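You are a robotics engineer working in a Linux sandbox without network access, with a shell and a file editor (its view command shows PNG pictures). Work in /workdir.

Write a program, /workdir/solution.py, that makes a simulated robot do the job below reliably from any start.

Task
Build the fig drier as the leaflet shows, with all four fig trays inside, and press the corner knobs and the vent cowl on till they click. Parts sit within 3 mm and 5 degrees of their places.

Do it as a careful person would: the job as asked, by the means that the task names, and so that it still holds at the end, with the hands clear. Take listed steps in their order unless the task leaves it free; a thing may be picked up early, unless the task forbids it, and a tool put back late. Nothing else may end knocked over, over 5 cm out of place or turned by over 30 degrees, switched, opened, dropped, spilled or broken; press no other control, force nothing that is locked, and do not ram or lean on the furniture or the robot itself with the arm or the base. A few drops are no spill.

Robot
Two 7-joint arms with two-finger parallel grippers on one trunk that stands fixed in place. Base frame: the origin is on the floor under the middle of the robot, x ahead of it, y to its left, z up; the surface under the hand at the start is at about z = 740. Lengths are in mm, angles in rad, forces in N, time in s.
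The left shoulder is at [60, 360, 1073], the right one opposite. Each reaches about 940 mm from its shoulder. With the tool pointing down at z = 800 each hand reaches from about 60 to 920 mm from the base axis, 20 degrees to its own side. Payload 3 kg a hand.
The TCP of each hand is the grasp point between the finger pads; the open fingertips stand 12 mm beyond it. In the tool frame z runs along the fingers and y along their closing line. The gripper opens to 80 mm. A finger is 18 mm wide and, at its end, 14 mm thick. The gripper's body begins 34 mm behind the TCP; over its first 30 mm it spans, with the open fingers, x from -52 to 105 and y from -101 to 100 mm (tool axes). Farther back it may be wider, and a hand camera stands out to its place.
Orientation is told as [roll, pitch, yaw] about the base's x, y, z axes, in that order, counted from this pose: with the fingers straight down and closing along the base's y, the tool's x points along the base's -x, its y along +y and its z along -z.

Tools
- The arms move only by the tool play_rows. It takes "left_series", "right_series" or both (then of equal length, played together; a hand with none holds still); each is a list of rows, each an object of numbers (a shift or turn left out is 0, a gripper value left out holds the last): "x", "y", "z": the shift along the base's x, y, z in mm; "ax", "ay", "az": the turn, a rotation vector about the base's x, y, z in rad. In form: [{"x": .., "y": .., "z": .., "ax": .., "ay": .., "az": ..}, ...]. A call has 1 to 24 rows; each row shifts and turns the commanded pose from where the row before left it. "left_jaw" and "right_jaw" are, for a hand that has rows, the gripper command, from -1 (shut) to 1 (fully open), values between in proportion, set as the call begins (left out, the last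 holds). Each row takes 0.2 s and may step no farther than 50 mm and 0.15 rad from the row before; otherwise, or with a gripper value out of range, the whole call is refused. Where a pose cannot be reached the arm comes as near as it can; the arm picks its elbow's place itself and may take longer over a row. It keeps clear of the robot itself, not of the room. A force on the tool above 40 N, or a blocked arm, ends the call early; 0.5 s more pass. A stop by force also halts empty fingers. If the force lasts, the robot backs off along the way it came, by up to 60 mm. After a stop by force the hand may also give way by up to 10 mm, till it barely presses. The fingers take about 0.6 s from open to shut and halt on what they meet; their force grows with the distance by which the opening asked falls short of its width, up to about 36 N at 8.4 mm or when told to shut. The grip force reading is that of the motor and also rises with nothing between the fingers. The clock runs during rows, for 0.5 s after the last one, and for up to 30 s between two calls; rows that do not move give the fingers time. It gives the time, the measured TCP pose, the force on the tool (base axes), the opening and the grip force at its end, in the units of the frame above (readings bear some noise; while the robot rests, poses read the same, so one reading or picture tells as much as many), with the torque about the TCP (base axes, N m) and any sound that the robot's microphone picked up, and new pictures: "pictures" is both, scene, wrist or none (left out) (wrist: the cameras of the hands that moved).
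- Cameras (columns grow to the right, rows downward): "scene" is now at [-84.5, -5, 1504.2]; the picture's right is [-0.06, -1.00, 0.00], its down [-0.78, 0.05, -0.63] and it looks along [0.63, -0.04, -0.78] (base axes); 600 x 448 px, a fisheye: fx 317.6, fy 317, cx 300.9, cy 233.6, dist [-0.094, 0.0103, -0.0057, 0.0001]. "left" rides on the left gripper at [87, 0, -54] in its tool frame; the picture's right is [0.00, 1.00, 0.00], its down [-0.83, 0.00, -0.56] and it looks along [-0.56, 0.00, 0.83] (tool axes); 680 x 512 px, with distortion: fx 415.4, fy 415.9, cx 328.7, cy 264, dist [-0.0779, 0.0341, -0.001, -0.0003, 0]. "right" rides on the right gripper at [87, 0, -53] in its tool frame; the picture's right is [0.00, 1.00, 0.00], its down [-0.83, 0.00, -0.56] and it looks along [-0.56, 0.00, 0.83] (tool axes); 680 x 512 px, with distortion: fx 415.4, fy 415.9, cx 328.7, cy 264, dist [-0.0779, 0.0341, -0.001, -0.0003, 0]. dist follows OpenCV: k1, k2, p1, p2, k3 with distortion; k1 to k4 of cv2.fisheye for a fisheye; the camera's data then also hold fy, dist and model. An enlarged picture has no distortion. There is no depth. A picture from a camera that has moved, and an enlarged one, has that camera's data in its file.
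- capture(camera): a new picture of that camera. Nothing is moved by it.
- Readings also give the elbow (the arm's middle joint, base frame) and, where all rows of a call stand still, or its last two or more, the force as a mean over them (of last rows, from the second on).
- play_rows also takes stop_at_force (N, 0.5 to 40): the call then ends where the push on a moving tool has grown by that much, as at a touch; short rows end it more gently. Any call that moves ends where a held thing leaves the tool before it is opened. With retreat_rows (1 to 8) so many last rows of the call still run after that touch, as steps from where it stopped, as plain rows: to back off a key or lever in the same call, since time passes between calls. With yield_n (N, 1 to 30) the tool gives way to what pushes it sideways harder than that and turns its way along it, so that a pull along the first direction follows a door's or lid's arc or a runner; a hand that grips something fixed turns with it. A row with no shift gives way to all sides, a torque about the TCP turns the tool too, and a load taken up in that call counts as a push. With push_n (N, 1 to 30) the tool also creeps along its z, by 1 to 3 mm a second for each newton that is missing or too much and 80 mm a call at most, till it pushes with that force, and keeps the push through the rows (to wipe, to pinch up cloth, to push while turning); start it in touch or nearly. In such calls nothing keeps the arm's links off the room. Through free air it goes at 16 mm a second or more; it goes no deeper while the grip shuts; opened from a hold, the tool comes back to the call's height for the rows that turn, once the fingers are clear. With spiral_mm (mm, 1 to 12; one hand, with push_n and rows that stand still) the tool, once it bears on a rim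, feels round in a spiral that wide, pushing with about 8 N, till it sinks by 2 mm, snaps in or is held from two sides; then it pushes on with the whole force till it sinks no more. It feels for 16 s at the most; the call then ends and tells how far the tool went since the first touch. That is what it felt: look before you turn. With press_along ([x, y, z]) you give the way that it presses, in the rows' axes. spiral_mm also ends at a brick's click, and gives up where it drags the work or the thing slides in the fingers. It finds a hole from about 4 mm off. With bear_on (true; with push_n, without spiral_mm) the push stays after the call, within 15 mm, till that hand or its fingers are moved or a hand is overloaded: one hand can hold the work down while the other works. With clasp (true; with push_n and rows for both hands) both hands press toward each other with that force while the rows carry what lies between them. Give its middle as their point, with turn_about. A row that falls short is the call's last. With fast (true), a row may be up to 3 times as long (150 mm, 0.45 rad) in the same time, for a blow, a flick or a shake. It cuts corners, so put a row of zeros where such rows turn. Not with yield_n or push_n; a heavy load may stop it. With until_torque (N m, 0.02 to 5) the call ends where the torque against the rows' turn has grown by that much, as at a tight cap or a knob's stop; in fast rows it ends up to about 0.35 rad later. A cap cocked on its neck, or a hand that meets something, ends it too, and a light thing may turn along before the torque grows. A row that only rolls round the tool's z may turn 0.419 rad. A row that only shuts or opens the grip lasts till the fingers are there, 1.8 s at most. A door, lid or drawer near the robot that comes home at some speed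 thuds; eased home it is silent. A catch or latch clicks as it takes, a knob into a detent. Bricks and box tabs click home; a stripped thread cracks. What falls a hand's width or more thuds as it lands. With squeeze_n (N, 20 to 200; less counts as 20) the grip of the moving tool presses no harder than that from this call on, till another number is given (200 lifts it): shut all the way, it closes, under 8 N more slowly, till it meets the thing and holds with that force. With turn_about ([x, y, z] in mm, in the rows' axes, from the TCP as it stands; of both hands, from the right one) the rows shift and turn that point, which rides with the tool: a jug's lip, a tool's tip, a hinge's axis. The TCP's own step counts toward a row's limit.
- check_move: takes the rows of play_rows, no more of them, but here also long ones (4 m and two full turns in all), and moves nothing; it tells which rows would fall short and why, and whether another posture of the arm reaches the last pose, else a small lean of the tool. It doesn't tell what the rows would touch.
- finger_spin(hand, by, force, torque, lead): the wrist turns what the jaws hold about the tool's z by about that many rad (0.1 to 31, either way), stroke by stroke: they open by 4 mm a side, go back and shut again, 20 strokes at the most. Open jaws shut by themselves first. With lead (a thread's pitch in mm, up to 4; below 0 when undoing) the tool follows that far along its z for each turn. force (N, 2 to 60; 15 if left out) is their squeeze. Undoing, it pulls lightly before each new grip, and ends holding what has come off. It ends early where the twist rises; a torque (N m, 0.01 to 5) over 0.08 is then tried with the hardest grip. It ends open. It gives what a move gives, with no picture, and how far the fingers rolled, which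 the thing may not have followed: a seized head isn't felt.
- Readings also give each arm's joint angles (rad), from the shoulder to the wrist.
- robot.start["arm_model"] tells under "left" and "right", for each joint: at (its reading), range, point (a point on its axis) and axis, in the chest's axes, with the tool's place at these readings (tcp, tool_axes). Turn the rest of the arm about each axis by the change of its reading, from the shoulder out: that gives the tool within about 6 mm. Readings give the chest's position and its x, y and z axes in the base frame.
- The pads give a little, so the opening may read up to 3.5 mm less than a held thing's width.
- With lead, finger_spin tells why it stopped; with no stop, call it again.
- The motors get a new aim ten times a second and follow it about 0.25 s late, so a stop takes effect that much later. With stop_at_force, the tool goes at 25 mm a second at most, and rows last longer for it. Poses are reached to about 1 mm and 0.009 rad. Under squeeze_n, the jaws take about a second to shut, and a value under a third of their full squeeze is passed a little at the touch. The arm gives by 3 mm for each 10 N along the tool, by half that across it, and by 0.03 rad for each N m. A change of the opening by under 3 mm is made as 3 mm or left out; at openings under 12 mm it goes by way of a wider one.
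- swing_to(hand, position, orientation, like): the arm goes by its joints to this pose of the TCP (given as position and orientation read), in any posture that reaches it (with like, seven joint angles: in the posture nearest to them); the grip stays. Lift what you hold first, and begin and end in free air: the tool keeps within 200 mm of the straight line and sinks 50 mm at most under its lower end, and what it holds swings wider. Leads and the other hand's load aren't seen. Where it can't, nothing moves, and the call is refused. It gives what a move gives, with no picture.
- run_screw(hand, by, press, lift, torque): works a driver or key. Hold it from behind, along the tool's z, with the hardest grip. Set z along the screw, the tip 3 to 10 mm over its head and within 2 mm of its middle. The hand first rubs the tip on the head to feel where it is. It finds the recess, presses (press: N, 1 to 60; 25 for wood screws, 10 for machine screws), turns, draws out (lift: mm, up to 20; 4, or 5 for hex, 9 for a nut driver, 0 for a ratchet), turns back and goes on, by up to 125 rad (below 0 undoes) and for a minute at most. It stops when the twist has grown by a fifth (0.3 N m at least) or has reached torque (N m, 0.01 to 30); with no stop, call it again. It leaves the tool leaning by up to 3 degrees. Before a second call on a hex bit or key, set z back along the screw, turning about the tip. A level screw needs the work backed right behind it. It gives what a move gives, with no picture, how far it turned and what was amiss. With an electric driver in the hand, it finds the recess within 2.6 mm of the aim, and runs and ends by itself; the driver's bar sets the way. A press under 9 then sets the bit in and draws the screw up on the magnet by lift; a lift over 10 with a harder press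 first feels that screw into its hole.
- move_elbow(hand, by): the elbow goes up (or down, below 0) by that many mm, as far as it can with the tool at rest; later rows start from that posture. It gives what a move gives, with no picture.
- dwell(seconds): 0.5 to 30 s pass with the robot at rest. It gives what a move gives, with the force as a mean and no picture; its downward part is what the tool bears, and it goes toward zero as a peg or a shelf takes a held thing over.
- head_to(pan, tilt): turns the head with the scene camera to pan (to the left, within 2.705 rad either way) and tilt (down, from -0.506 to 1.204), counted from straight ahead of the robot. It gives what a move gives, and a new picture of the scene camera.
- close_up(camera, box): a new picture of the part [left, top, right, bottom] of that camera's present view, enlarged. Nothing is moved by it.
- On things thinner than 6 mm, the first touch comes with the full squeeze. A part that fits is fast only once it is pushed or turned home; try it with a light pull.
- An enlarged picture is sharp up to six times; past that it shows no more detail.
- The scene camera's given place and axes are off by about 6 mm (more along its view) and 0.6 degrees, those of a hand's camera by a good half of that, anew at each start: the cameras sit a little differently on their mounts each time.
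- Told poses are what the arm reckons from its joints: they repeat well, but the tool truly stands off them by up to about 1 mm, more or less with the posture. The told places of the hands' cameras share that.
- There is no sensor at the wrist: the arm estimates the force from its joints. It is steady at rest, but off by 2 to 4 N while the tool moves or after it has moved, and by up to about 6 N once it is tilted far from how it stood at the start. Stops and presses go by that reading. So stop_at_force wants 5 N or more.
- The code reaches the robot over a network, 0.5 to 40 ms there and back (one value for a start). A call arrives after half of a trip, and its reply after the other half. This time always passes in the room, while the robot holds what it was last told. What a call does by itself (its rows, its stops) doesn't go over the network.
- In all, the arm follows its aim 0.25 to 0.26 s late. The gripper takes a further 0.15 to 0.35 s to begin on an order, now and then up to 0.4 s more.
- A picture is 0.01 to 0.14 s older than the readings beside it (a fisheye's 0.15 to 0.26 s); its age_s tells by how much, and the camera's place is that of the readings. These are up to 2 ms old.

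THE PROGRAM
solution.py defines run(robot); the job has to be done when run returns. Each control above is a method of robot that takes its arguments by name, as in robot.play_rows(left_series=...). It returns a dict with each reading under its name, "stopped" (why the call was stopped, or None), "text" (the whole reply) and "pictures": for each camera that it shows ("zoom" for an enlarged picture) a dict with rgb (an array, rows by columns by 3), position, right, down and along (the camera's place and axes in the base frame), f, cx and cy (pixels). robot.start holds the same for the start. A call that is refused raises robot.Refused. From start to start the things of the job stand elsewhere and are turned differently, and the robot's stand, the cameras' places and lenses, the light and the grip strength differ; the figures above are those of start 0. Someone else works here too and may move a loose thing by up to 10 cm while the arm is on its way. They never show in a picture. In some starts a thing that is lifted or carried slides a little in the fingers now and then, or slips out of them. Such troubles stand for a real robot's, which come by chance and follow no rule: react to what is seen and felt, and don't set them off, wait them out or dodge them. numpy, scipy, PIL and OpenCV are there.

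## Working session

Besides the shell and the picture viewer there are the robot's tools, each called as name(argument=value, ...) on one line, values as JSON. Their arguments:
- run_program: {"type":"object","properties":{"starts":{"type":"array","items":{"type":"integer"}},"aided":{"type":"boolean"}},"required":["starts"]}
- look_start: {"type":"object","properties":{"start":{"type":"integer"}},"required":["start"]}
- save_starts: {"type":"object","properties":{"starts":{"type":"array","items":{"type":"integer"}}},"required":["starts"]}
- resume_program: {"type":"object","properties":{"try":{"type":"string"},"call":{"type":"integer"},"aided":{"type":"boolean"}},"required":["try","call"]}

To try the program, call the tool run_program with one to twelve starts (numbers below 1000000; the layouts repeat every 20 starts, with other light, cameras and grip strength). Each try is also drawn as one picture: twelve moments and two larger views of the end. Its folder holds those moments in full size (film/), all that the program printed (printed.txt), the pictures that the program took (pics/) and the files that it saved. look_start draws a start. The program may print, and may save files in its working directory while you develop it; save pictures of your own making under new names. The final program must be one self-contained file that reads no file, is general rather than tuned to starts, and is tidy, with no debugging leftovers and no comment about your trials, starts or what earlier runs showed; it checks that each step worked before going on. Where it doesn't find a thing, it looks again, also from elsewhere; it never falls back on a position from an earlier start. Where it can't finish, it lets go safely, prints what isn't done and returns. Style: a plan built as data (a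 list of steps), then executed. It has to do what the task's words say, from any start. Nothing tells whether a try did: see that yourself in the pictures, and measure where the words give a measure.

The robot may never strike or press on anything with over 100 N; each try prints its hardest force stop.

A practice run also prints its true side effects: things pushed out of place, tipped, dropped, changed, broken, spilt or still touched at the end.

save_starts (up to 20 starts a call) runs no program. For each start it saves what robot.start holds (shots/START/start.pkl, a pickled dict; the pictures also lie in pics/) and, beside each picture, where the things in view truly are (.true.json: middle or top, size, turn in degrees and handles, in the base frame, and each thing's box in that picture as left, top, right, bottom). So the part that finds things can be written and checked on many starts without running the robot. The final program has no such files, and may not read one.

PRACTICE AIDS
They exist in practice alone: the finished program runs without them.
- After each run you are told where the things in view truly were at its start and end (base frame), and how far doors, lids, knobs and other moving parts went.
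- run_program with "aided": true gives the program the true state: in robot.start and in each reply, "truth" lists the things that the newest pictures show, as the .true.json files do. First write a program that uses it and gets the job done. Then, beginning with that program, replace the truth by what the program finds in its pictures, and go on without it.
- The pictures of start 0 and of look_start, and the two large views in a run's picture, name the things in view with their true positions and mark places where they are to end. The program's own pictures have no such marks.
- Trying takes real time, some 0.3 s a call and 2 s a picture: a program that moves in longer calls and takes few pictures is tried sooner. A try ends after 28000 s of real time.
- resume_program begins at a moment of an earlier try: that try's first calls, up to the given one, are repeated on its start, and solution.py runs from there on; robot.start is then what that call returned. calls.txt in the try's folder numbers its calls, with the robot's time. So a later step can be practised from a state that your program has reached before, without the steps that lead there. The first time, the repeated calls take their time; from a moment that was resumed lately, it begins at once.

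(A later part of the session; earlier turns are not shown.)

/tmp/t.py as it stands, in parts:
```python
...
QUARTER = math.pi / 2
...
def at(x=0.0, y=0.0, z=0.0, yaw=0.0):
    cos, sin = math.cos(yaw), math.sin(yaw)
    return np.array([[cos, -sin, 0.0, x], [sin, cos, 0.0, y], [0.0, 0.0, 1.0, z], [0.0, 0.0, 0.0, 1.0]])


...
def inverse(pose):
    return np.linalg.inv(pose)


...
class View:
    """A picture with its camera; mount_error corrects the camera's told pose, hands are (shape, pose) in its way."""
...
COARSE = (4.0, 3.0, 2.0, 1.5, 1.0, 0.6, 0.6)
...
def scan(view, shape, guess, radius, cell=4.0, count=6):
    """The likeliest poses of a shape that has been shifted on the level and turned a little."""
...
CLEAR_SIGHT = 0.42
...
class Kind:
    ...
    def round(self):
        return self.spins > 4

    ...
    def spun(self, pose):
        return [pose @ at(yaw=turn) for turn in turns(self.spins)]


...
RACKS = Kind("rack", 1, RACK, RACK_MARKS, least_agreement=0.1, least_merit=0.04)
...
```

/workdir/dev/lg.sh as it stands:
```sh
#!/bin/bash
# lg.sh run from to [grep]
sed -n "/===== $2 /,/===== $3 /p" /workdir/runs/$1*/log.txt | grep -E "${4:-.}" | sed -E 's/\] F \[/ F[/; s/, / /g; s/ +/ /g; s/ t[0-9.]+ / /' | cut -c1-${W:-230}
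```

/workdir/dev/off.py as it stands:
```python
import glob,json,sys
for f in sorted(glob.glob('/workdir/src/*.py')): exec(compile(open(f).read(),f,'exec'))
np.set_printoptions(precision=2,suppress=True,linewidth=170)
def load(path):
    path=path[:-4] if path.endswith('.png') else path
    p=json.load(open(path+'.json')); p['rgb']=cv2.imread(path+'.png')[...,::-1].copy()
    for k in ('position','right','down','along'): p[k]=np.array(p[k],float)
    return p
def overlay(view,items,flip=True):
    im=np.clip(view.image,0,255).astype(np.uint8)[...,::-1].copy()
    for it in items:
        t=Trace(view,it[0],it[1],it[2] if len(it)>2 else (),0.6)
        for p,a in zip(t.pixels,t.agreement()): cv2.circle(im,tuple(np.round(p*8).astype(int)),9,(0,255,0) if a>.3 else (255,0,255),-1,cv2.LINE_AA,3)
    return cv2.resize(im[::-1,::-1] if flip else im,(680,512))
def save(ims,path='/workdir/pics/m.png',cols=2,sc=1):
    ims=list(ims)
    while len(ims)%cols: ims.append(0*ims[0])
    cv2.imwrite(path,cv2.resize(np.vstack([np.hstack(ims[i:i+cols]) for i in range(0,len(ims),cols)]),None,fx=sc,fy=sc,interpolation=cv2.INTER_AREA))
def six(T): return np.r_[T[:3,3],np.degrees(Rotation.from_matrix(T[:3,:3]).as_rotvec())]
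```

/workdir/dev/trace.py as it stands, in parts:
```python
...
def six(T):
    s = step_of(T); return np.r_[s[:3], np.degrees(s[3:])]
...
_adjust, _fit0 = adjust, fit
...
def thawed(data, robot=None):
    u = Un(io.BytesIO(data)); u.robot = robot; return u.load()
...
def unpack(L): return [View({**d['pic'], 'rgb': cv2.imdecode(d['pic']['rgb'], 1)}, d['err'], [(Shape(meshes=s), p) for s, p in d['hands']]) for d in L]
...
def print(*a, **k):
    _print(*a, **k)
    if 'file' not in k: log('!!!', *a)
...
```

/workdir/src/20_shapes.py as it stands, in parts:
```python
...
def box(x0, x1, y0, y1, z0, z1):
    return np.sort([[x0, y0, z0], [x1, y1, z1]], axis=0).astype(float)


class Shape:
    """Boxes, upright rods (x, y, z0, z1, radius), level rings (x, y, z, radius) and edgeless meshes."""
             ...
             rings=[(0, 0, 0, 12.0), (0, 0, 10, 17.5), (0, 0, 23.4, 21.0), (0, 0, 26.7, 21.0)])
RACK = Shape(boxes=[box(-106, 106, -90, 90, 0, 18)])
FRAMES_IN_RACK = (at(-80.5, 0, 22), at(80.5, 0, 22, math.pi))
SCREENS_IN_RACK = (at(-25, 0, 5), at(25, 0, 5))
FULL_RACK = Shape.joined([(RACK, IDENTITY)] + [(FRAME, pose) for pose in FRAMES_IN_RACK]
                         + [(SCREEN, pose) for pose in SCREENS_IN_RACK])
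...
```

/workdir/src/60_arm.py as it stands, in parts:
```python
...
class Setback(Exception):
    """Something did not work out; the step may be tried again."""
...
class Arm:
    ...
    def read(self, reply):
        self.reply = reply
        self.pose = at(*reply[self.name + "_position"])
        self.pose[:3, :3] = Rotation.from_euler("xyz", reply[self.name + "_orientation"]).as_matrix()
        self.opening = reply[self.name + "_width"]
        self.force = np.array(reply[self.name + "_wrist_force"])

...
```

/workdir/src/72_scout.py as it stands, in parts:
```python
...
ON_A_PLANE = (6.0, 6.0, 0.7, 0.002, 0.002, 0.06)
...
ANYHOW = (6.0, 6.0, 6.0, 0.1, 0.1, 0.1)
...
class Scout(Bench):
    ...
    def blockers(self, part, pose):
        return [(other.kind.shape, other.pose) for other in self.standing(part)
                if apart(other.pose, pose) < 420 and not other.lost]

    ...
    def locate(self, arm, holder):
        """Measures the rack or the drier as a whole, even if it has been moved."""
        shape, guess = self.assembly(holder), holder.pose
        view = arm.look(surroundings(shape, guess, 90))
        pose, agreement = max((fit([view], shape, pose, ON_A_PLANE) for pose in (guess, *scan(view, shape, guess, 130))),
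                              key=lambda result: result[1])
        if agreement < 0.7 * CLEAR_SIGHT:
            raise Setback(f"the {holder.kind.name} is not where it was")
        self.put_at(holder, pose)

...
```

View /workdir/pics/m.png

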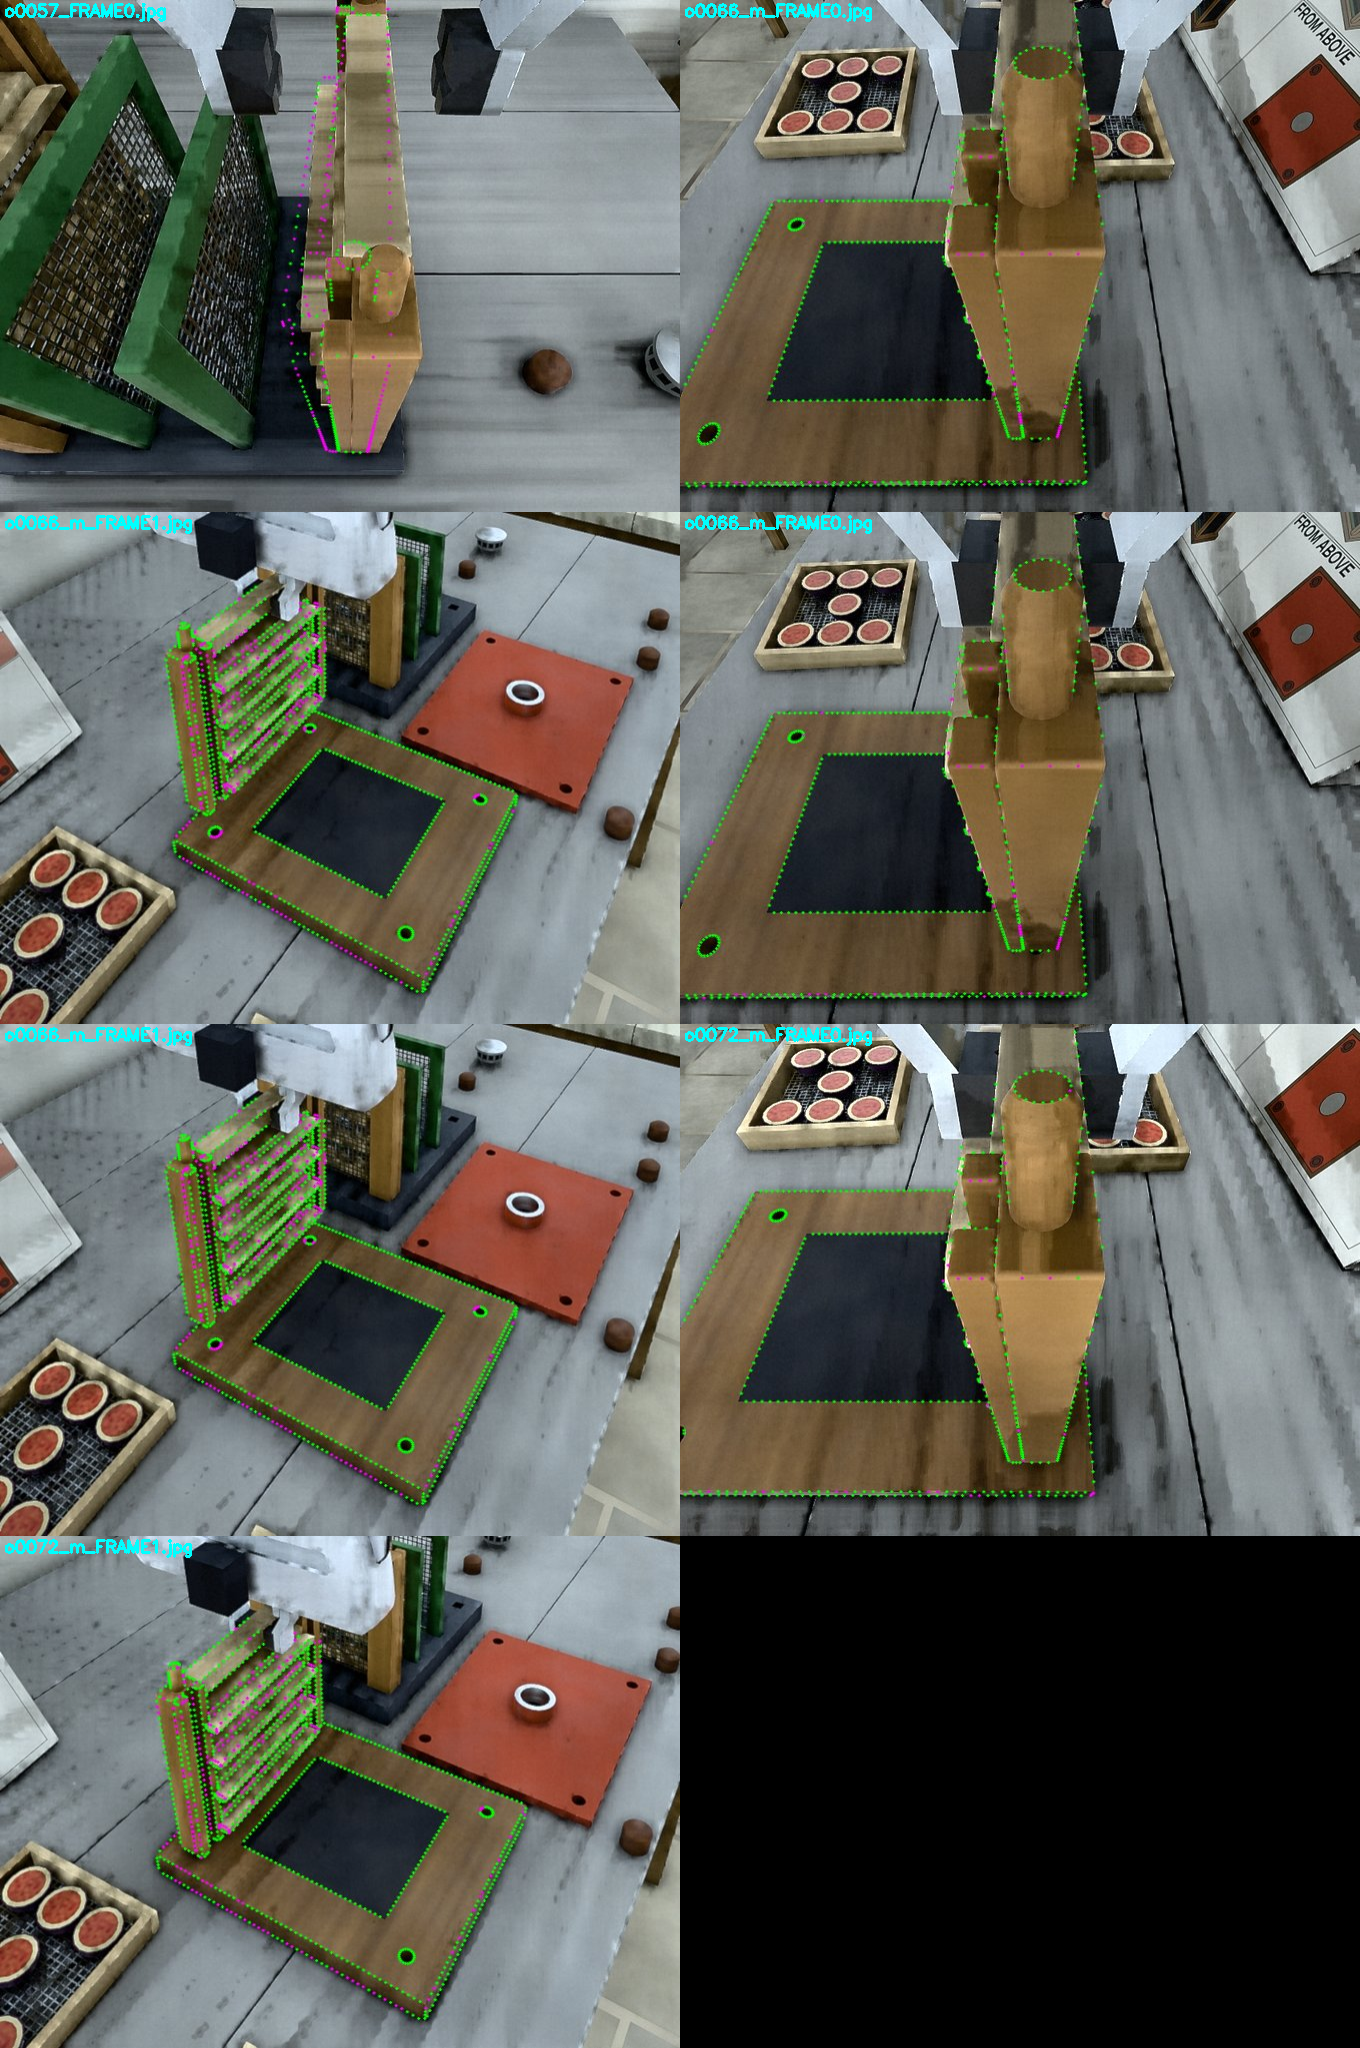

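```bash
cd /workdir && python3 - <<'E'
import re
p='src/20_shapes.py';s=open(p).read()
s=s.replace("SCREENS_IN_RACK = (at(-25, 0, 5), at(25, 0, 5))","SCREENS_IN_RACK = (at(-20, 0, 5), at(30, 0, 5))")
open(p,'w').write(s)
E
cat > dev/r1.py <<'E'
exec(open('/workdir/dev/off.py').read())
src=open('/workdir/dev/trace.py').read()
os_=__import__('os');os_.chdir('/tmp');exec(src)
b,n,c=thawed(open('/workdir/runs/017_start2/state05.pkl','rb').read())
v=View(load('/workdir/runs/017_start2/pics/054_zoom'),b.right.mount_error)
ims=[]
for yaw in (QUARTER,-QUARTER):
    p,q=_fit0([v],FULL_RACK,at(835,-308,740,yaw),ON_A_PLANE);print(six(p),q);ims.append(overlay(v,[(FULL_RACK,p)]))
save(ims)
E
python3 dev/r1.py
```

```text
Traceback (most recent call last):
  File "/workdir/dev/r1.py", line 5, in <module>
    v=View(load('/workdir/runs/017_start2/pics/054_zoom'),b.right.mount_error)
           ~~~~^^^^^^^^^^^^^^^^^^^^^^^^^^^^^^^^^^^^^^^^^^
  File "<string>", line 6, in load
FileNotFoundError: [Errno 2] No such file or directory: '/workdir/runs/017_start2/pics/054_zoom.json'
```

View /workdir/pics/m.png

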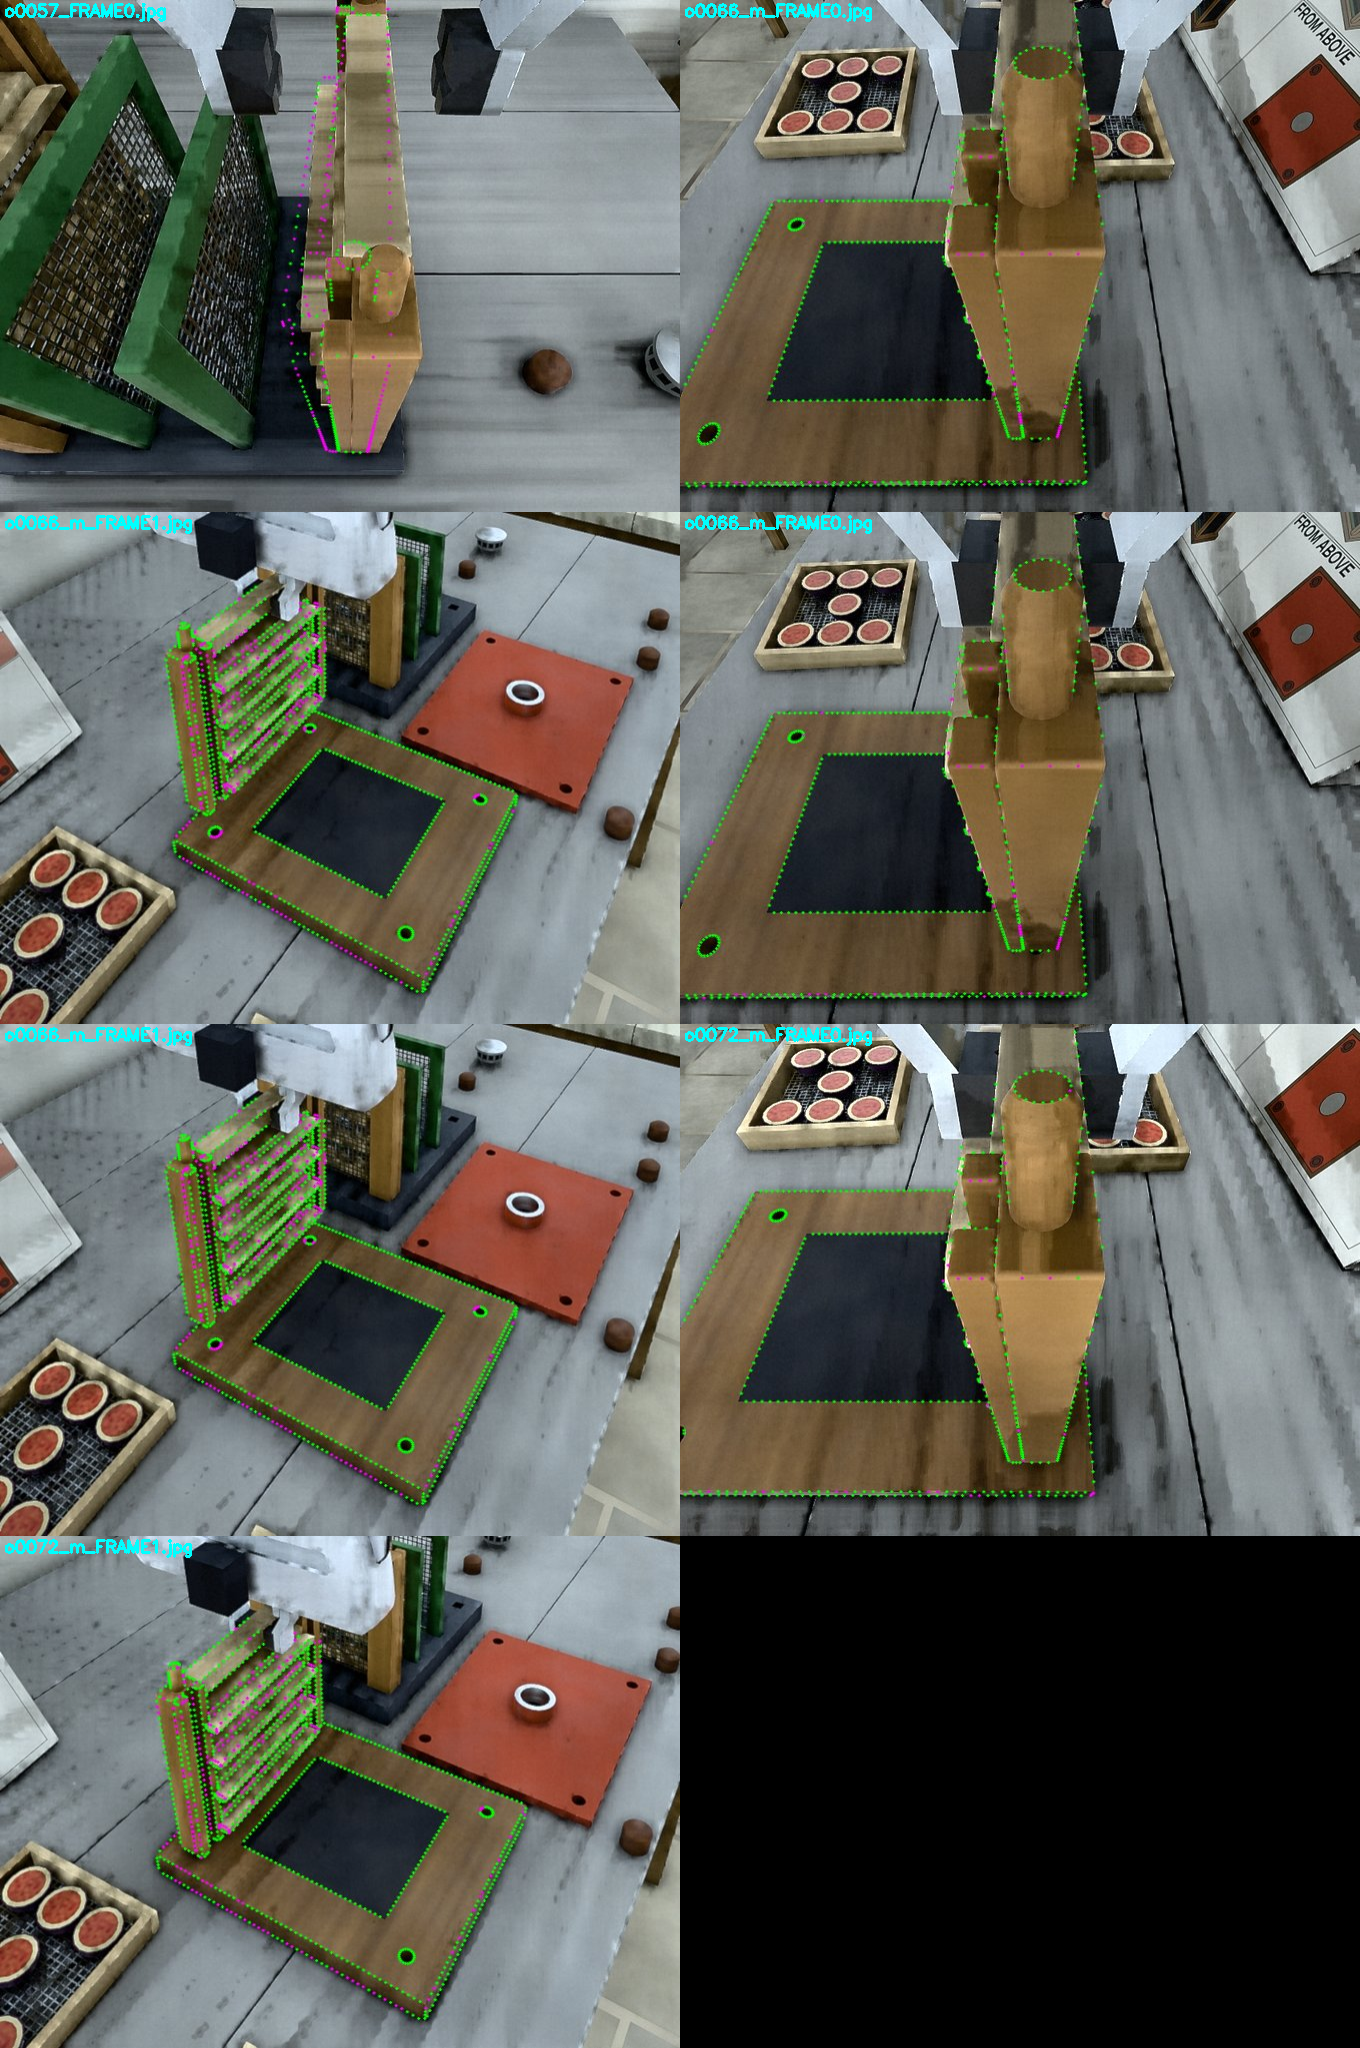

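```bash
cd /workdir && ls runs/017_start2/pics | grep -E '^05[0-9].*png' ; sed -i "s#054_zoom#055_zoom#" dev/r1.py; python3 dev/r1.py
```

```text
051_zoom.png
053_zoom.pngTraceback (most recent call last):
  File "/workdir/dev/r1.py", line 5, in <module>
    v=View(load('/workdir/runs/017_start2/pics/055_zoom'),b.right.mount_error)
           ~~~~^^^^^^^^^^^^^^^^^^^^^^^^^^^^^^^^^^^^^^^^^^
  File "<string>", line 6, in load
FileNotFoundError: [Errno 2] No such file or directory: '/workdir/runs/017_start2/pics/055_zoom.json'
```

```bash
cd /workdir && for f in runs/017_start2/pics/0[4-9]*_zoom.json; do python3 -c "
import json,sys;d=json.load(open('$f'));print('$f'[-13:-5],[round(x) for x in d['position']],end='; ')"; done; head -5 runs/017_start2/calls.txt | cut -c1-150
```

```text
040_zoom [650, 201, 1033]; 042_zoom [730, 168, 1014]; 046_zoom [-79, 0, 1512]; 047_zoom [-79, 0, 1512]; 048_zoom [-79, 0, 1512]; 051_zoom [600, -75, 1025]; 053_zoom [652, -113, 869]; 062_zoom [556, -74, 1024]; 066_zoom [673, -307, 1194]; 070_zoom [728, -385, 985]; 079_zoom [792, -177, 985]; 080_zoom [490, 261, 1222]; 086_zoom [794, -178, 955]; 087_zoom [490, 261, 1222]; 092_zoom [794, -178, 976]; 093_zoom [490, 261, 1222]; 096_zoom [670, -305, 1193]; 1 2.8 s play_rows
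2 6.7 s play_rows
3 7.8 s head_to
4 7.8 s close_up
5 7.8 s close_up
```

```bash
cd /workdir && sed -i "s#055_zoom#066_zoom#" dev/r1.py; python3 dev/r1.py
```

```text
[ 835.66 -310.11  739.02   -0.06   -0.01   90.04] 0.6586177945137024
[ 835.73 -309.78  738.89    0.1     0.02  -89.92] 0.4984401762485504
```

View /workdir/pics/m.png

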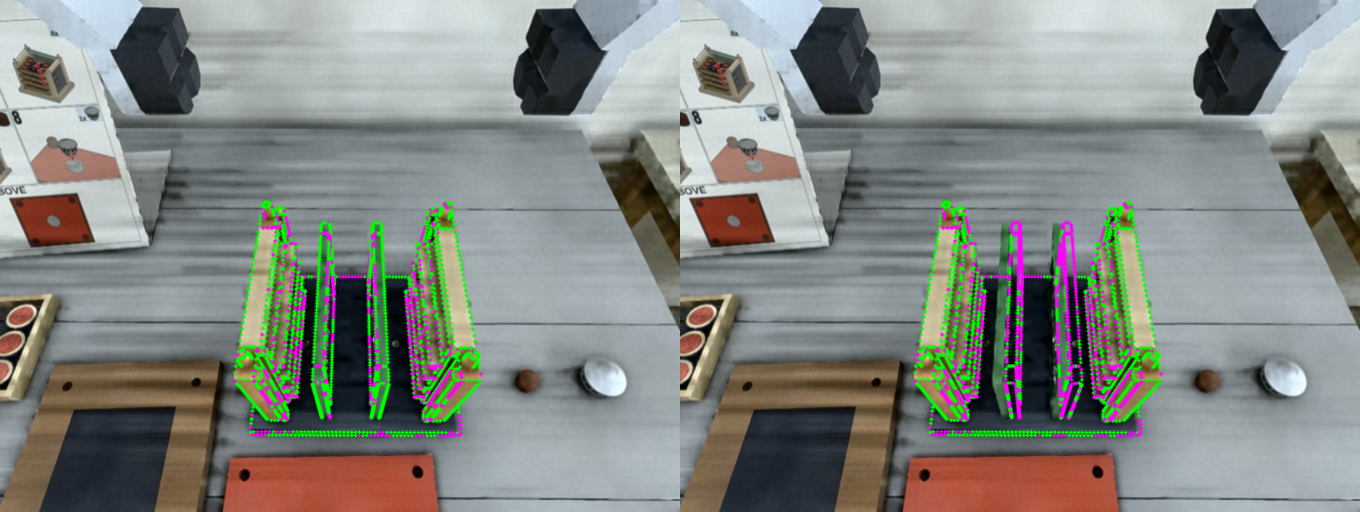

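```bash
cd /workdir && python3 - <<'E'
p='src/20_shapes.py';s=open(p).read()
s=s.replace("SCREENS_IN_RACK = (at(-20, 0, 5), at(30, 0, 5))","SCREENS_IN_RACK = (at(-25, 0, 5), at(25, 0, 5))")
s=s.replace("FRAMES_IN_RACK = (at(-80.5, 0, 22), at(80.5, 0, 22, math.pi))","FRAMES_IN_RACK = (at(-85.5, 0, 22), at(75.5, 0, 22, math.pi))")
s=s.replace("RACK = Shape(boxes=[box(-106, 106, -90, 90, 0, 18)])","RACK = Shape(boxes=[box(-100, 100, -90, 90, 0, 18)])")
open(p,'w').write(s)
p='src/72_scout.py';s=open(p).read()
old=s[s.index("        pose, agreement = max((fit([view], shape, pose, ON_A_PLANE) for pose in (guess, *scan"):s.index("        if agreement < 0.7 * CLEAR_SIGHT:\n            raise Setback(f\"the {holder")]
new='''        guesses = [*(RACKS.spun(guess) if holder.kind is RACKS else [guess]), *scan(view, shape, guess, 130)]
        pose, agreement = max((fit([view], shape, pose, ON_A_PLANE) for pose in guesses), key=lambda result: result[1])
'''
s=s.replace(old,new)
open(p,'w').write(s)
E
cat > dev/hd.py <<'E'
exec(open('/workdir/dev/off.py').read())
import os,time;os.chdir('/tmp');exec(open('/workdir/dev/trace.py').read())
fit,adjust=_fit0,_adjust
def pk(path):
    d=pickle.load(open(glob.glob('/workdir/runs/'+path+'*')[0],'rb'));d['b'],d['part']=thawed(d['state']);d['views']=unpack(d['views']);return d
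E
cat > dev/r2.py <<'E'
exec(open('/workdir/dev/hd.py').read())
for name,true in (('017_start2/insp0104',at(835,-229.5,762,-QUARTER)),('017_start2/insp0110',at(835,-229.5,762,-QUARTER))):
    d=pk(name);b,part,V=d['b'],d['part'],d['views'];k=part.kind
    bl=b.blockers(part,true)
    print('true',fit(V,k.shape,true,ANYHOW,bl,(6.0,*COARSE))[1])
    for g in d['guesses']:
        p,q=fit(V,k.shape,g,ANYHOW,bl,(6.0,*COARSE));c=at(*k.middle)
        print(six(inverse(true@c)@g@c),'->',six(inverse(true@c)@p@c),round(q,2))
save([overlay(v,[(k.shape,true,bl)]) for v in V],cols=3,sc=.8)
E
python3 dev/r2.py
```

```text
true 0.7506101131439209
[  -3.7     5.11    1.01    0.42    6.58 -174.76] -> [  -3.12    3.03    1.29    1.53    5.88 -174.11] 0.29
[ 4.29  8.37  1.31  4.   -0.99  6.6 ] -> [ 4.51  4.27 -2.18  2.56 -0.85  6.03] 0.29
[  -0.26   12.3    -2.53   12.61 -124.19 -128.03] -> [  -0.38   12.61   -3.92   12.55 -125.1  -126.75] 0.26
[ -0.86   5.61   1.3  -90.3   -2.08  -2.61] -> [ -1.04   7.09  -1.3  -90.52  -1.87  -2.58] 0.31
[  -4.82    5.83   -0.02   10.12 -179.48   -7.45] -> [ -3.35   4.92   2.33  -9.76 178.87   8.19] 0.29
[   3.35    8.2    -1.33 -174.59   -9.9    -1.54] -> [   4.44    5.95   -0.92 -175.51   -9.4    -1.36] 0.28
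[  -0.46   11.25   -0.57    3.59  126.95 -117.49] -> [   0.25   11.11   -2.51    3.84  127.33 -116.91] 0.31
[ 7.14  8.76 -0.87 95.22 -4.03  7.68] -> [ 3.74  9.97 -1.39 94.6  -2.56  7.01] 0.29
true 0.7441471815109253
[  -0.23   26.85    1.02   10.65  128.86 -117.47] -> [  -3.01   25.66    3.63    9.88  129.49 -117.31] 0.29
[ 5.57 26.08  1.58 94.87 -5.7   7.94] -> [ 4.07 25.8   1.33 95.3  -3.54  8.73] 0.29
[   0.68    9.58   -1.59    7.32   10.23 -176.36] -> [   0.09    7.91   -0.93    9.01    9.61 -175.86] 0.32
[ 6.48 12.06  0.6   6.08 -2.7   6.77] -> [ 4.06 10.49 -2.51  6.96 -1.36  7.1 ] 0.29
[  3.22  18.38  -1.62 -14.67 121.82 128.53] -> [  3.13  18.95  -1.6  -12.91 123.52 127.79] 0.31
[  6.65  26.13   0.66 -84.52  -6.87  -6.77] -> [  4.43  25.19   2.64 -84.71  -6.74  -5.12] 0.25
[ -0.56   9.73   4.26  -1.96 173.03  12.51] -> [ -0.68   7.01   5.53  -1.57 173.17   9.76] 0.3
[  -0.08    2.7     3.27 -177.74   -1.37   -0.86] -> [   0.02   -0.18    7.19 -179.83    0.14   -0.11] 0.52
```

```bash
cd /workdir && dev/lg.sh 017_start8 4 5 | cut -c1-215; for r in runs/015_start*; do echo $r; grep -E "draw_base" $r/log.txt | sed -E 's/\] F \[/ F[/; s/, / /g; s/ +/ /g; s/ t[0-9.]+ / /' | sed -n '3,5p' | cut -c1-150; done
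```

```text
40 ===== 4 draw the base within reach 75s
41 cross<travel r 22 [415.2 610.4 -77. ] -> [745.3 -10.3 973.9] [0.004 0.005 0.006 F[-0.5 -1.5 0.7] w 80.0 
42 fit candidates<visit BASE q=0.95 [802.8 -8.7 740.2 0.0 0.0 89.0] d [-0.2 0.2 0.0 0.0 -0.0 -0.5] true [802.0 -10.0] z740.0 yaw-91.0 tilt0
43 cross<travel r 10 [ 21.4 -15.5 -158.3] -> [766.5 -25.6 815.7] [-0.004 0.002 0.44 F[-1.7 -0.4 -0.2] w 80.0 
44 fit sight<draw_base BASE q=0.90 [802.2 -8.9 740.8 -0.0 -0.1 89.0] d [-0.2 0.6 0.6 -0.1 -0.1 0.0] true [802.0 -10.0] z740.0 yaw-91.0 tilt0
45 draw_base<site_base r 1 [ -0.5 -0.4 -36.6] -> [765.5 -25.7 778.4] [0.003 0.0 0.44 F[0.7 -0.3 -1.8] w 80.0 
46 feel<draw_base r 7 [ 0. 0. -14.] -> [765.9 -25.9 770.9] [0.003 -0.002 0.438 F[-0.2 0.7 0.6] w 80.0 STOP touch row 6 
47 draw_base<site_base r 3 [ 0. 0. -6.] -> [766.0 -25.8 770.7] [0.0 -0.002 0.438 F[-5.6 -2.1 11.4] w 80.0 
48 draw_base<site_base r 16 [-156.1 0.1 0. ] -> [611.7 -25.3 770.0] [-0.009 -0.016 0.445 F[4.5 2.8 6.6] w 80.0 
49 draw_base<site_base r 4 [ 0. 0. 40.] -> [609.3 -26.2 804.5] [0.006 -0.007 0.441 F[-1.4 0.0 -0.9] w 80.0 
50 cross<travel r 11 [-23.2 17.5 167.6] -> [585.5 -8.4 972.3] [-0.003 0.004 0.002 F[-1.0 -1.2 0.5] w 80.0 
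51 fit candidates<visit BASE q=0.95 [739.1 -22.5 740.2 -0.1 0.0 79.1] d [-0.1 0.7 0.0 -0.0 0.0 -0.7] true [739.0 -23.0] z740.0 yaw-101.0 tilt0
52 cross<travel r 11 [ 140.2 -20.8 -156.7] -> [726.4 -29.3 816.1] [0.0 -0.002 0.459 F[-1.1 0.0 -0.6] w 80.0 
53 fit sight<draw_base BASE q=0.99 [739.0 -22.8 740.5 0.0 -0.0 79.2] d [-0.3 0.0 0.3 -0.0 -0.0 0.0] true [739.0 -23.0] z740.0 yaw-101.0 tilt0
54 draw_base<site_base r 1 [ -0.8 -0.2 -37.2] -> [725.2 -29.7 778.9] [0.0 0.0 0.459 F[-1.3 -1.4 0.2] w 80.0 
55 feel<draw_base r 7 [ 0. 0. -14.] -> [725.5 -29.4 770.8] [0.0 -0.002 0.459 F[0.0 -0.3 0.2] w 80.0 STOP touch row 7 
56 draw_base<site_base r 3 [ 0. 0. -6.] -> [725.6 -29.4 770.8] [0.0 -0.002 0.459 F[-5.3 -3.5 11.4] w 80.0 
57 draw_base<site_base r 11 [-106.2 20.3 0. ] -> [692.1 -23.2 770.7] [0.0 -0.005 0.457 F[1.1 0.1 -0.7] w 80.0 STOP stopped in row 6 (right hand): the force on the tool passed its limit at 40 N (the readings are from
57 !!! draw the base within reach: the right arm was stopped in row 6 (right hand): the force on the tool passed its limit at 40 N (the readings are from after the stop); the commanded pose is now the measured one
58 cross<travel r 13 [-13.1 0.4 201.4] -> [678.7 -22.4 972.3] [-0.002 0.002 0.0 F[-1.2 -0.7 -0.9] w 80.0 
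59 fit candidates<visit BASE q=0.95 [737.6 -22.3 740.3 -0.0 0.0 79.2] d [-0.1 -0.1 0.1 0.0 0.0 -0.8] true [737.0 -23.0] z740.0 yaw-101.0 tilt0
60 cross<travel r 10 [ 45.5 -6.6 -156.6] -> [723.8 -29.1 816.5] [0.005 -0.004 0.461 F[-0.5 -1.6 0.1] w 80.0 
61 fit sight<draw_base BASE q=0.96 [737.0 -22.3 740.7 0.0 -0.1 79.2] d [-0.1 0.5 0.5 -0.0 -0.1 0.1] true [737.0 -23.0] z740.0 yaw-101.0 tilt0
62 draw_base<site_base r 1 [ -0.2 0.1 -37.4] -> [724.5 -29.1 779.2] [-0.004 -0.002 0.469 F[0.0 -0.9 1.3] w 80.0 
63 feel<draw_base r 7 [ 0. 0. -14.] -> [723.8 -28.7 770.7] [-0.002 -0.002 0.469 F[-0.3 0.0 -0.9] w 80.0 STOP touch row 7 
64 draw_base<site_base r 3 [ 0. 0. -6.] -> [723.9 -28.6 770.6] [0.0 -0.002 0.472 F[-5.2 -2.9 10.1] w 80.0 
65 draw_base<site_base r 11 [-104.2 20. 0. ] -> [623.1 -8.9 770.8] [0.0 -0.009 0.466 F[6.5 -0.8 9.7] w 79.7 
66 draw_base<site_base r 4 [ 0. 0. 40.] -> [619.0 -8.9 804.0] [-0.003 -0.002 0.469 F[0.2 0.0 -0.4] w 80.0 
67 cross<travel r 11 [-46.1 6.6 168.1] -> [573.2 -2.2 973.5] [0.002 -0.002 -0.007 F[0.1 -1.2 -1.5] w 80.0 
68 fit candidates<visit BASE q=0.92 [635.1 -2.6 739.9 -0.0 -0.0 79.2] d [0.0 -0.5 -0.2 -0.0 -0.0 -0.8] true [634.0 -3.0] z740.0 yaw-101.0 tilt0
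68 ===== 5 peg side frame 1 into the base 112s
runs/015_start0
64 fit sight<draw_base BASE q=0.93 [758.9 -63.6 739.7 0.0 -0.0 6.5] d [-0.1 -0.1 0.2 0.0 -0.0 0.0] true [759.0 -65.0] z740.0 yaw7.0 tilt0
65 draw_base<site_base r 1 [ 0.3 -0.5 -37.4] -> [745.8 -70.4 778.2] [0.002 -0.005 0.403 F[-0.9 1.1 3.1] w 80.0 
66 feel<draw_base r 7 [ 0. 0. -14.] -> [745.6 -70.3 770.6] [0.0 -0.004 0.403 F[-0.8 0.7 1.7] w 80.0 STOP touch row 7 
runs/015_start1
66 fit sight<draw_base BASE q=0.91 [790.4 -80.4 739.4 -0.1 0.0 0.1] d [-0.2 -0.2 0.4 -0.1 0.0 -0.0] true [789.0 -79.0] z740.0 yaw0.0 tilt0
67 draw_base<site_base r 1 [ -0.1 -0.6 -36.7] -> [776.0 -86.3 778.2] [-0.005 -0.002 0.367 F[0.8 -1.0 -0.2] w 79.7 
68 feel<draw_base r 7 [ 0. 0. -14.] -> [776.0 -85.9 770.6] [-0.003 -0.002 0.368 F[-0.1 -1.4 1.5] w 79.7 STOP touch row 6 
runs/015_start2
45 draw_base<site_base r 1 [ -1.2 -0.9 -37.8] -> [732.7 -80.6 778.2] [-0.004 -0.002 0.389 F[-2.1 -1.3 1.0] w 80.0 
46 feel<draw_base r 7 [ 0. 0. -14.] -> [732.8 -80.2 770.7] [-0.002 -0.002 0.391 F[-3.2 -0.1 1.6] w 80.0 STOP touch row 6 
47 draw_base<site_base r 3 [ 0. 0. -6.] -> [733.0 -80.1 770.6] [0.0 -0.004 0.393 F[-8.1 -2.6 12.3] w 80.0 
runs/015_start3
51 draw_base<site_base r 1 [ -1. 1.7 -38.3] -> [701.6 -36.1 775.7] [-0.005 0.004 0.464 F[-1.4 0.9 1.3] w 80.0 
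52 feel<draw_base r 7 [ 0. 0. -14.] -> [701.7 -36.4 769.6] [-0.007 0.004 0.464 F[-1.1 0.9 2.5] w 80.0 STOP touch row 6 
53 draw_base<site_base r 3 [ 0. 0. -6.] -> [701.7 -36.4 769.5] [-0.007 0.004 0.464 F[-6.1 -2.1 14.1] w 80.0 
runs/015_start4
63 fit sight<draw_base BASE q=0.92 [812.0 -26.8 740.6 0.1 -0.0 92.8] d [0.6 1.0 -0.2 0.0 -0.0 0.1] true [813.0 -26.0] z740.0 yaw-87.0 tilt0
64 draw_base<site_base r 1 [ -1.2 0.3 -37.1] -> [775.4 -42.6 779.4] [0.0 -0.002 0.412 F[0.3 -0.6 0.7] w 79.7 
65 feel<draw_base r 7 [ 0. 0. -14.] -> [775.5 -42.7 770.5] [0.0 -0.002 0.412 F[-0.2 -1.6 1.1] w 79.7 STOP touch row 7 
runs/015_start5
65 fit sight<draw_base BASE q=0.93 [708.0 6.0 740.2 0.0 -0.1 84.9] d [1.7 1.0 -1.0 -0.0 -0.1 0.4] true [709.0 5.0] z740.0 yaw-95.0 tilt0
66 draw_base<site_base r 1 [ -0.4 1.2 -38.8] -> [694.7 -1.1 778.4] [-0.002 0.002 0.524 F[0.3 1.1 0.1] w 80.0 
67 feel<draw_base r 7 [ 0. 0. -14.] -> [695.9 -1.3 770.6] [0.0 0.0 0.524 F[0.2 0.0 1.3] w 79.9 STOP touch row 7 
runs/015_start6
53 fit sight<draw_base BASE q=0.89 [650.5 91.4 739.2 0.0 0.1 90.5] d [-0.8 -0.8 -1.1 0.1 0.1 -0.3] true [651.0 92.0] z740.0 yaw-89.0 tilt0
54 draw_base<site_base r 1 [ -0.1 0. -37.5] -> [638.8 83.1 777.4] [-0.004 0.0 0.653 F[-1.6 -0.2 -0.1] w 79.9 
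55 feel<draw_base r 7 [ 0. 0. -14.] -> [638.7 82.7 770.3] [-0.002 0.0 0.653 F[-0.4 1.1 1.9] w 79.9 STOP touch row 6 
runs/015_start7
45 draw_base<site_base l 1 [ -0.1 0.5 -35.9] -> [771.5 56.0 780.0] [0.0 0.0 -0.405 F[-0.3 1.0 -0.3] w 80.1 
46 feel<draw_base l 7 [ 0. 0. -14.] -> [771.4 56.0 770.0] [0.0 0.0 -0.405 F[-0.7 0.0 1.0] w 80.1 STOP touch row 7 
47 draw_base<site_base l 3 [ 0. 0. -6.] -> [771.5 56.0 770.0] [0.0 0.0 -0.405 F[-6.1 2.5 11.9] w 80.1 
```

```bash
cd /workdir && sed -n '54,58p' runs/017_start8/calls.txt; cat > solution.py <<'E'
import numpy as np
def run(robot):
    for i in range(11):
        r = robot.play_rows(right_series=[{"x": -9.65, "y": 1.85}], pictures="wrist" if i in (2,5,10) else "none")
        t = [t for t in r.get("truth") or [] if t["name"] == "drier base"]
        print(r["right_position"], r["right_orientation"], r["right_wrist_force"], r["right_moment"], r["stopped"] and r["stopped"][:60], t and t[0]["centre"])
E
```

```text
54 95.6 s play_rows
55 97.5 s play_rows
56 98.6 s play_rows
57 100.2 s play_rows
58 103.3 s play_rows
```

resume_program(try="017_start8", call=56, aided=true)

```text
start 8: the program ran to its end; ended at 107 s after 11 calls; force stops 0; side effects: drier base is still touched; picture: runs/018_start8/film.png
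truly, at the start (base frame, mm): drier base middle [802.0, -10.0, 749.0], turned -91.0 degrees; side frame middle [835.0, -186.0, 835.0], turned 90.0 degrees; side frame middle [835.0, -334.0, 835.0], turned -90.0 degrees; fly screen middle [835.0, -230.0, 815.0], turned 0.0 degrees; fly screen middle [835.0, -280.0, 815.0], turned 0.0 degrees; fig tray middle [660.0, 209.0, 749.0], turned 170.0 degrees; fig tray middle [614.0, 375.0, 749.0], turned -177.0 degrees; fig tray middle [877.0, 202.0, 749.0], turned 91.0 degrees; fig tray middle [808.0, 387.0, 749.0], turned -99.0 degrees; drier roof middle [649.0, -253.0, 752.0], turned -88.0 degrees; corner knob middle [715.0, -576.0, 750.0], turned -77.0 degrees; corner knob middle [524.0, -379.0, 750.0], turned -53.0 degrees; corner knob middle [564.0, -429.0, 750.0], turned 75.0 degrees; corner knob middle [831.0, -438.0, 750.0], turned 118.0 degrees; vent cowl middle [669.0, -413.0, 758.0], turned 162.0 degrees
truly, at the end (base frame, mm): drier base middle [643.0, -4.0, 749.0], turned -101.0 degrees; side frame middle [835.0, -186.0, 835.0], turned 90.0 degrees; side frame middle [835.0, -334.0, 835.0], turned -90.0 degrees; fly screen middle [835.0, -230.0, 815.0], turned 0.0 degrees; fly screen middle [835.0, -280.0, 815.0], turned 0.0 degrees; fig tray middle [660.0, 209.0, 749.0], turned 170.0 degrees; fig tray middle [614.0, 375.0, 749.0], turned -177.0 degrees; fig tray middle [877.0, 202.0, 749.0], turned 91.0 degrees; fig tray middle [808.0, 387.0, 749.0], turned -99.0 degrees; drier roof middle [649.0, -253.0, 752.0], turned -88.0 degrees; vent cowl middle [669.0, -413.0, 758.0], turned 162.0 degrees
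[719.0, -28.1, 770.9] [0.0, -0.007, 0.458] [4.7, -1.8, 8.0] [0.18, -0.15, -0.04] None [738.0, -23.0, 749.0]
[709.0, -25.5, 770.7] [0.0, -0.007, 0.458] [4.1, -1.0, 9.0] [0.14, -0.2, -0.07] None [728.0, -21.0, 749.0]
[699.7, -24.0, 770.8] [0.0, -0.009, 0.458] [4.9, 0.3, 6.1] [0.13, -0.26, -0.07] None [719.0, -19.0, 749.0]
[690.5, -22.2, 770.8] [0.0, -0.009, 0.458] [4.5, -1.1, 8.8] [0.07, -0.28, -0.01] None [710.0, -17.0, 749.0]
[680.7, -20.1, 770.8] [0.0, -0.009, 0.458] [6.6, 0.4, 7.9] [-0.04, -0.13, 0.02] None [700.0, -15.0, 749.0]
[670.6, -17.4, 770.7] [0.0, -0.009, 0.459] [5.4, 0.0, 8.2] [-0.01, -0.18, -0.06] None [690.0, -13.0, 749.0]
[660.7, -15.8, 770.8] [0.0, -0.007, 0.459] [4.2, 0.2, 8.1] [-0.01, -0.13, -0.1] None [680.0, -11.0, 749.0]
[651.4, -14.2, 770.7] [0.0, -0.009, 0.459] [4.9, 0.9, 7.7] [-0.04, -0.18, -0.15] None [671.0, -9.0, 749.0]
[641.8, -12.3, 770.8] [0.0, -0.009, 0.459] [6.2, -2.2, 10.3] [0.3, -0.12, -0.01] None [662.0, -7.0, 749.0]
[631.9, -10.6, 770.6] [0.0, -0.009, 0.457] [7.0, 0.5, 9.6] [0.1, -0.19, 0.02] None [652.0, -6.0, 749.0]
[622.4, -8.7, 770.8] [0.0, -0.007, 0.457] [4.6, -1.3, 11.6] [0.19, -0.12, 0.06] None [643.0, -4.0, 749.0]
```

```bash
cd /workdir && cat > solution.py <<'E'
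import numpy as np
def run(robot):
    for i in range(2):
        r = robot.play_rows(right_series=[{"x": -4.9, "y": 0.0}]*16, stop_at_force=20, pictures="wrist")
        t = [t for t in r.get("truth") or [] if t["name"] == "drier base"]
        print(r["clock"], r["right_position"], r["right_orientation"], r["right_wrist_force"], r["right_moment"], r["stopped"] and r["stopped"][:60], t and t[0]["centre"], t and t[0]["yaw"])
E
```

```text
(no output)
```

resume_program(try="017_start8", call=47, aided=true)

```text
start 8: the program ran to its end; ended at 90 s after 2 calls; force stops 0; side effects: none; picture: runs/019_start8/film.png
truly, at the start (base frame, mm): drier base middle [802.0, -10.0, 749.0], turned -91.0 degrees; side frame middle [835.0, -186.0, 835.0], turned 90.0 degrees; side frame middle [835.0, -334.0, 835.0], turned -90.0 degrees; fly screen middle [835.0, -230.0, 815.0], turned 0.0 degrees; fly screen middle [835.0, -280.0, 815.0], turned 0.0 degrees; fig tray middle [660.0, 209.0, 749.0], turned 170.0 degrees; fig tray middle [614.0, 375.0, 749.0], turned -177.0 degrees; fig tray middle [877.0, 202.0, 749.0], turned 91.0 degrees; fig tray middle [808.0, 387.0, 749.0], turned -99.0 degrees; drier roof middle [649.0, -253.0, 752.0], turned -88.0 degrees; corner knob middle [715.0, -576.0, 750.0], turned -77.0 degrees; corner knob middle [524.0, -379.0, 750.0], turned -53.0 degrees; corner knob middle [564.0, -429.0, 750.0], turned 75.0 degrees; corner knob middle [831.0, -438.0, 750.0], turned 118.0 degrees; vent cowl middle [669.0, -413.0, 758.0], turned 162.0 degrees
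truly, at the end (base frame, mm): drier base middle [763.0, -12.0, 749.0], turned -93.0 degrees; side frame middle [835.0, -186.0, 835.0], turned 90.0 degrees; side frame middle [835.0, -334.0, 835.0], turned -90.0 degrees; fly screen middle [835.0, -230.0, 815.0], turned 0.0 degrees; fly screen middle [835.0, -280.0, 815.0], turned 0.0 degrees; fig tray middle [660.0, 209.0, 749.0], turned 170.0 degrees; fig tray middle [614.0, 375.0, 749.0], turned -177.0 degrees; fig tray middle [877.0, 202.0, 749.0], turned 91.0 degrees; fig tray middle [808.0, 387.0, 749.0], turned -99.0 degrees; drier roof middle [649.0, -253.0, 752.0], turned -88.0 degrees; vent cowl middle [669.0, -413.0, 758.0], turned 162.0 degrees
86.4 [722.6, -25.3, 770.9] [0.0, -0.005, 0.438] [-0.2, -0.5, 0.5] [-0.01, -0.2, -0.06] stopped in row 11 (right hand): the force on the tool change [764.0, -12.0, 749.0] -93.0
90.1 [644.7, -25.2, 770.8] [0.0, -0.007, 0.438] [1.1, -0.5, 0.5] [0.15, -0.19, -0.06] None [763.0, -12.0, 749.0] -93.0
```

```bash
cd /workdir && cat > solution.py <<'E'
import numpy as np
def run(robot):
    for i in range(16):
        r = robot.play_rows(right_series=[{"x": -9.8, "y": 0.0}], pictures="wrist" if 2<i<9 or i==15 else "none")
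        t = [t for t in r.get("truth") or [] if t["name"] == "drier base"]
        print(r["right_position"], r["right_wrist_force"], r["right_moment"], r["stopped"] and r["stopped"][:60], t and t[0]["centre"][:2], t and t[0]["yaw"])
E
```

```text
(no output)
```

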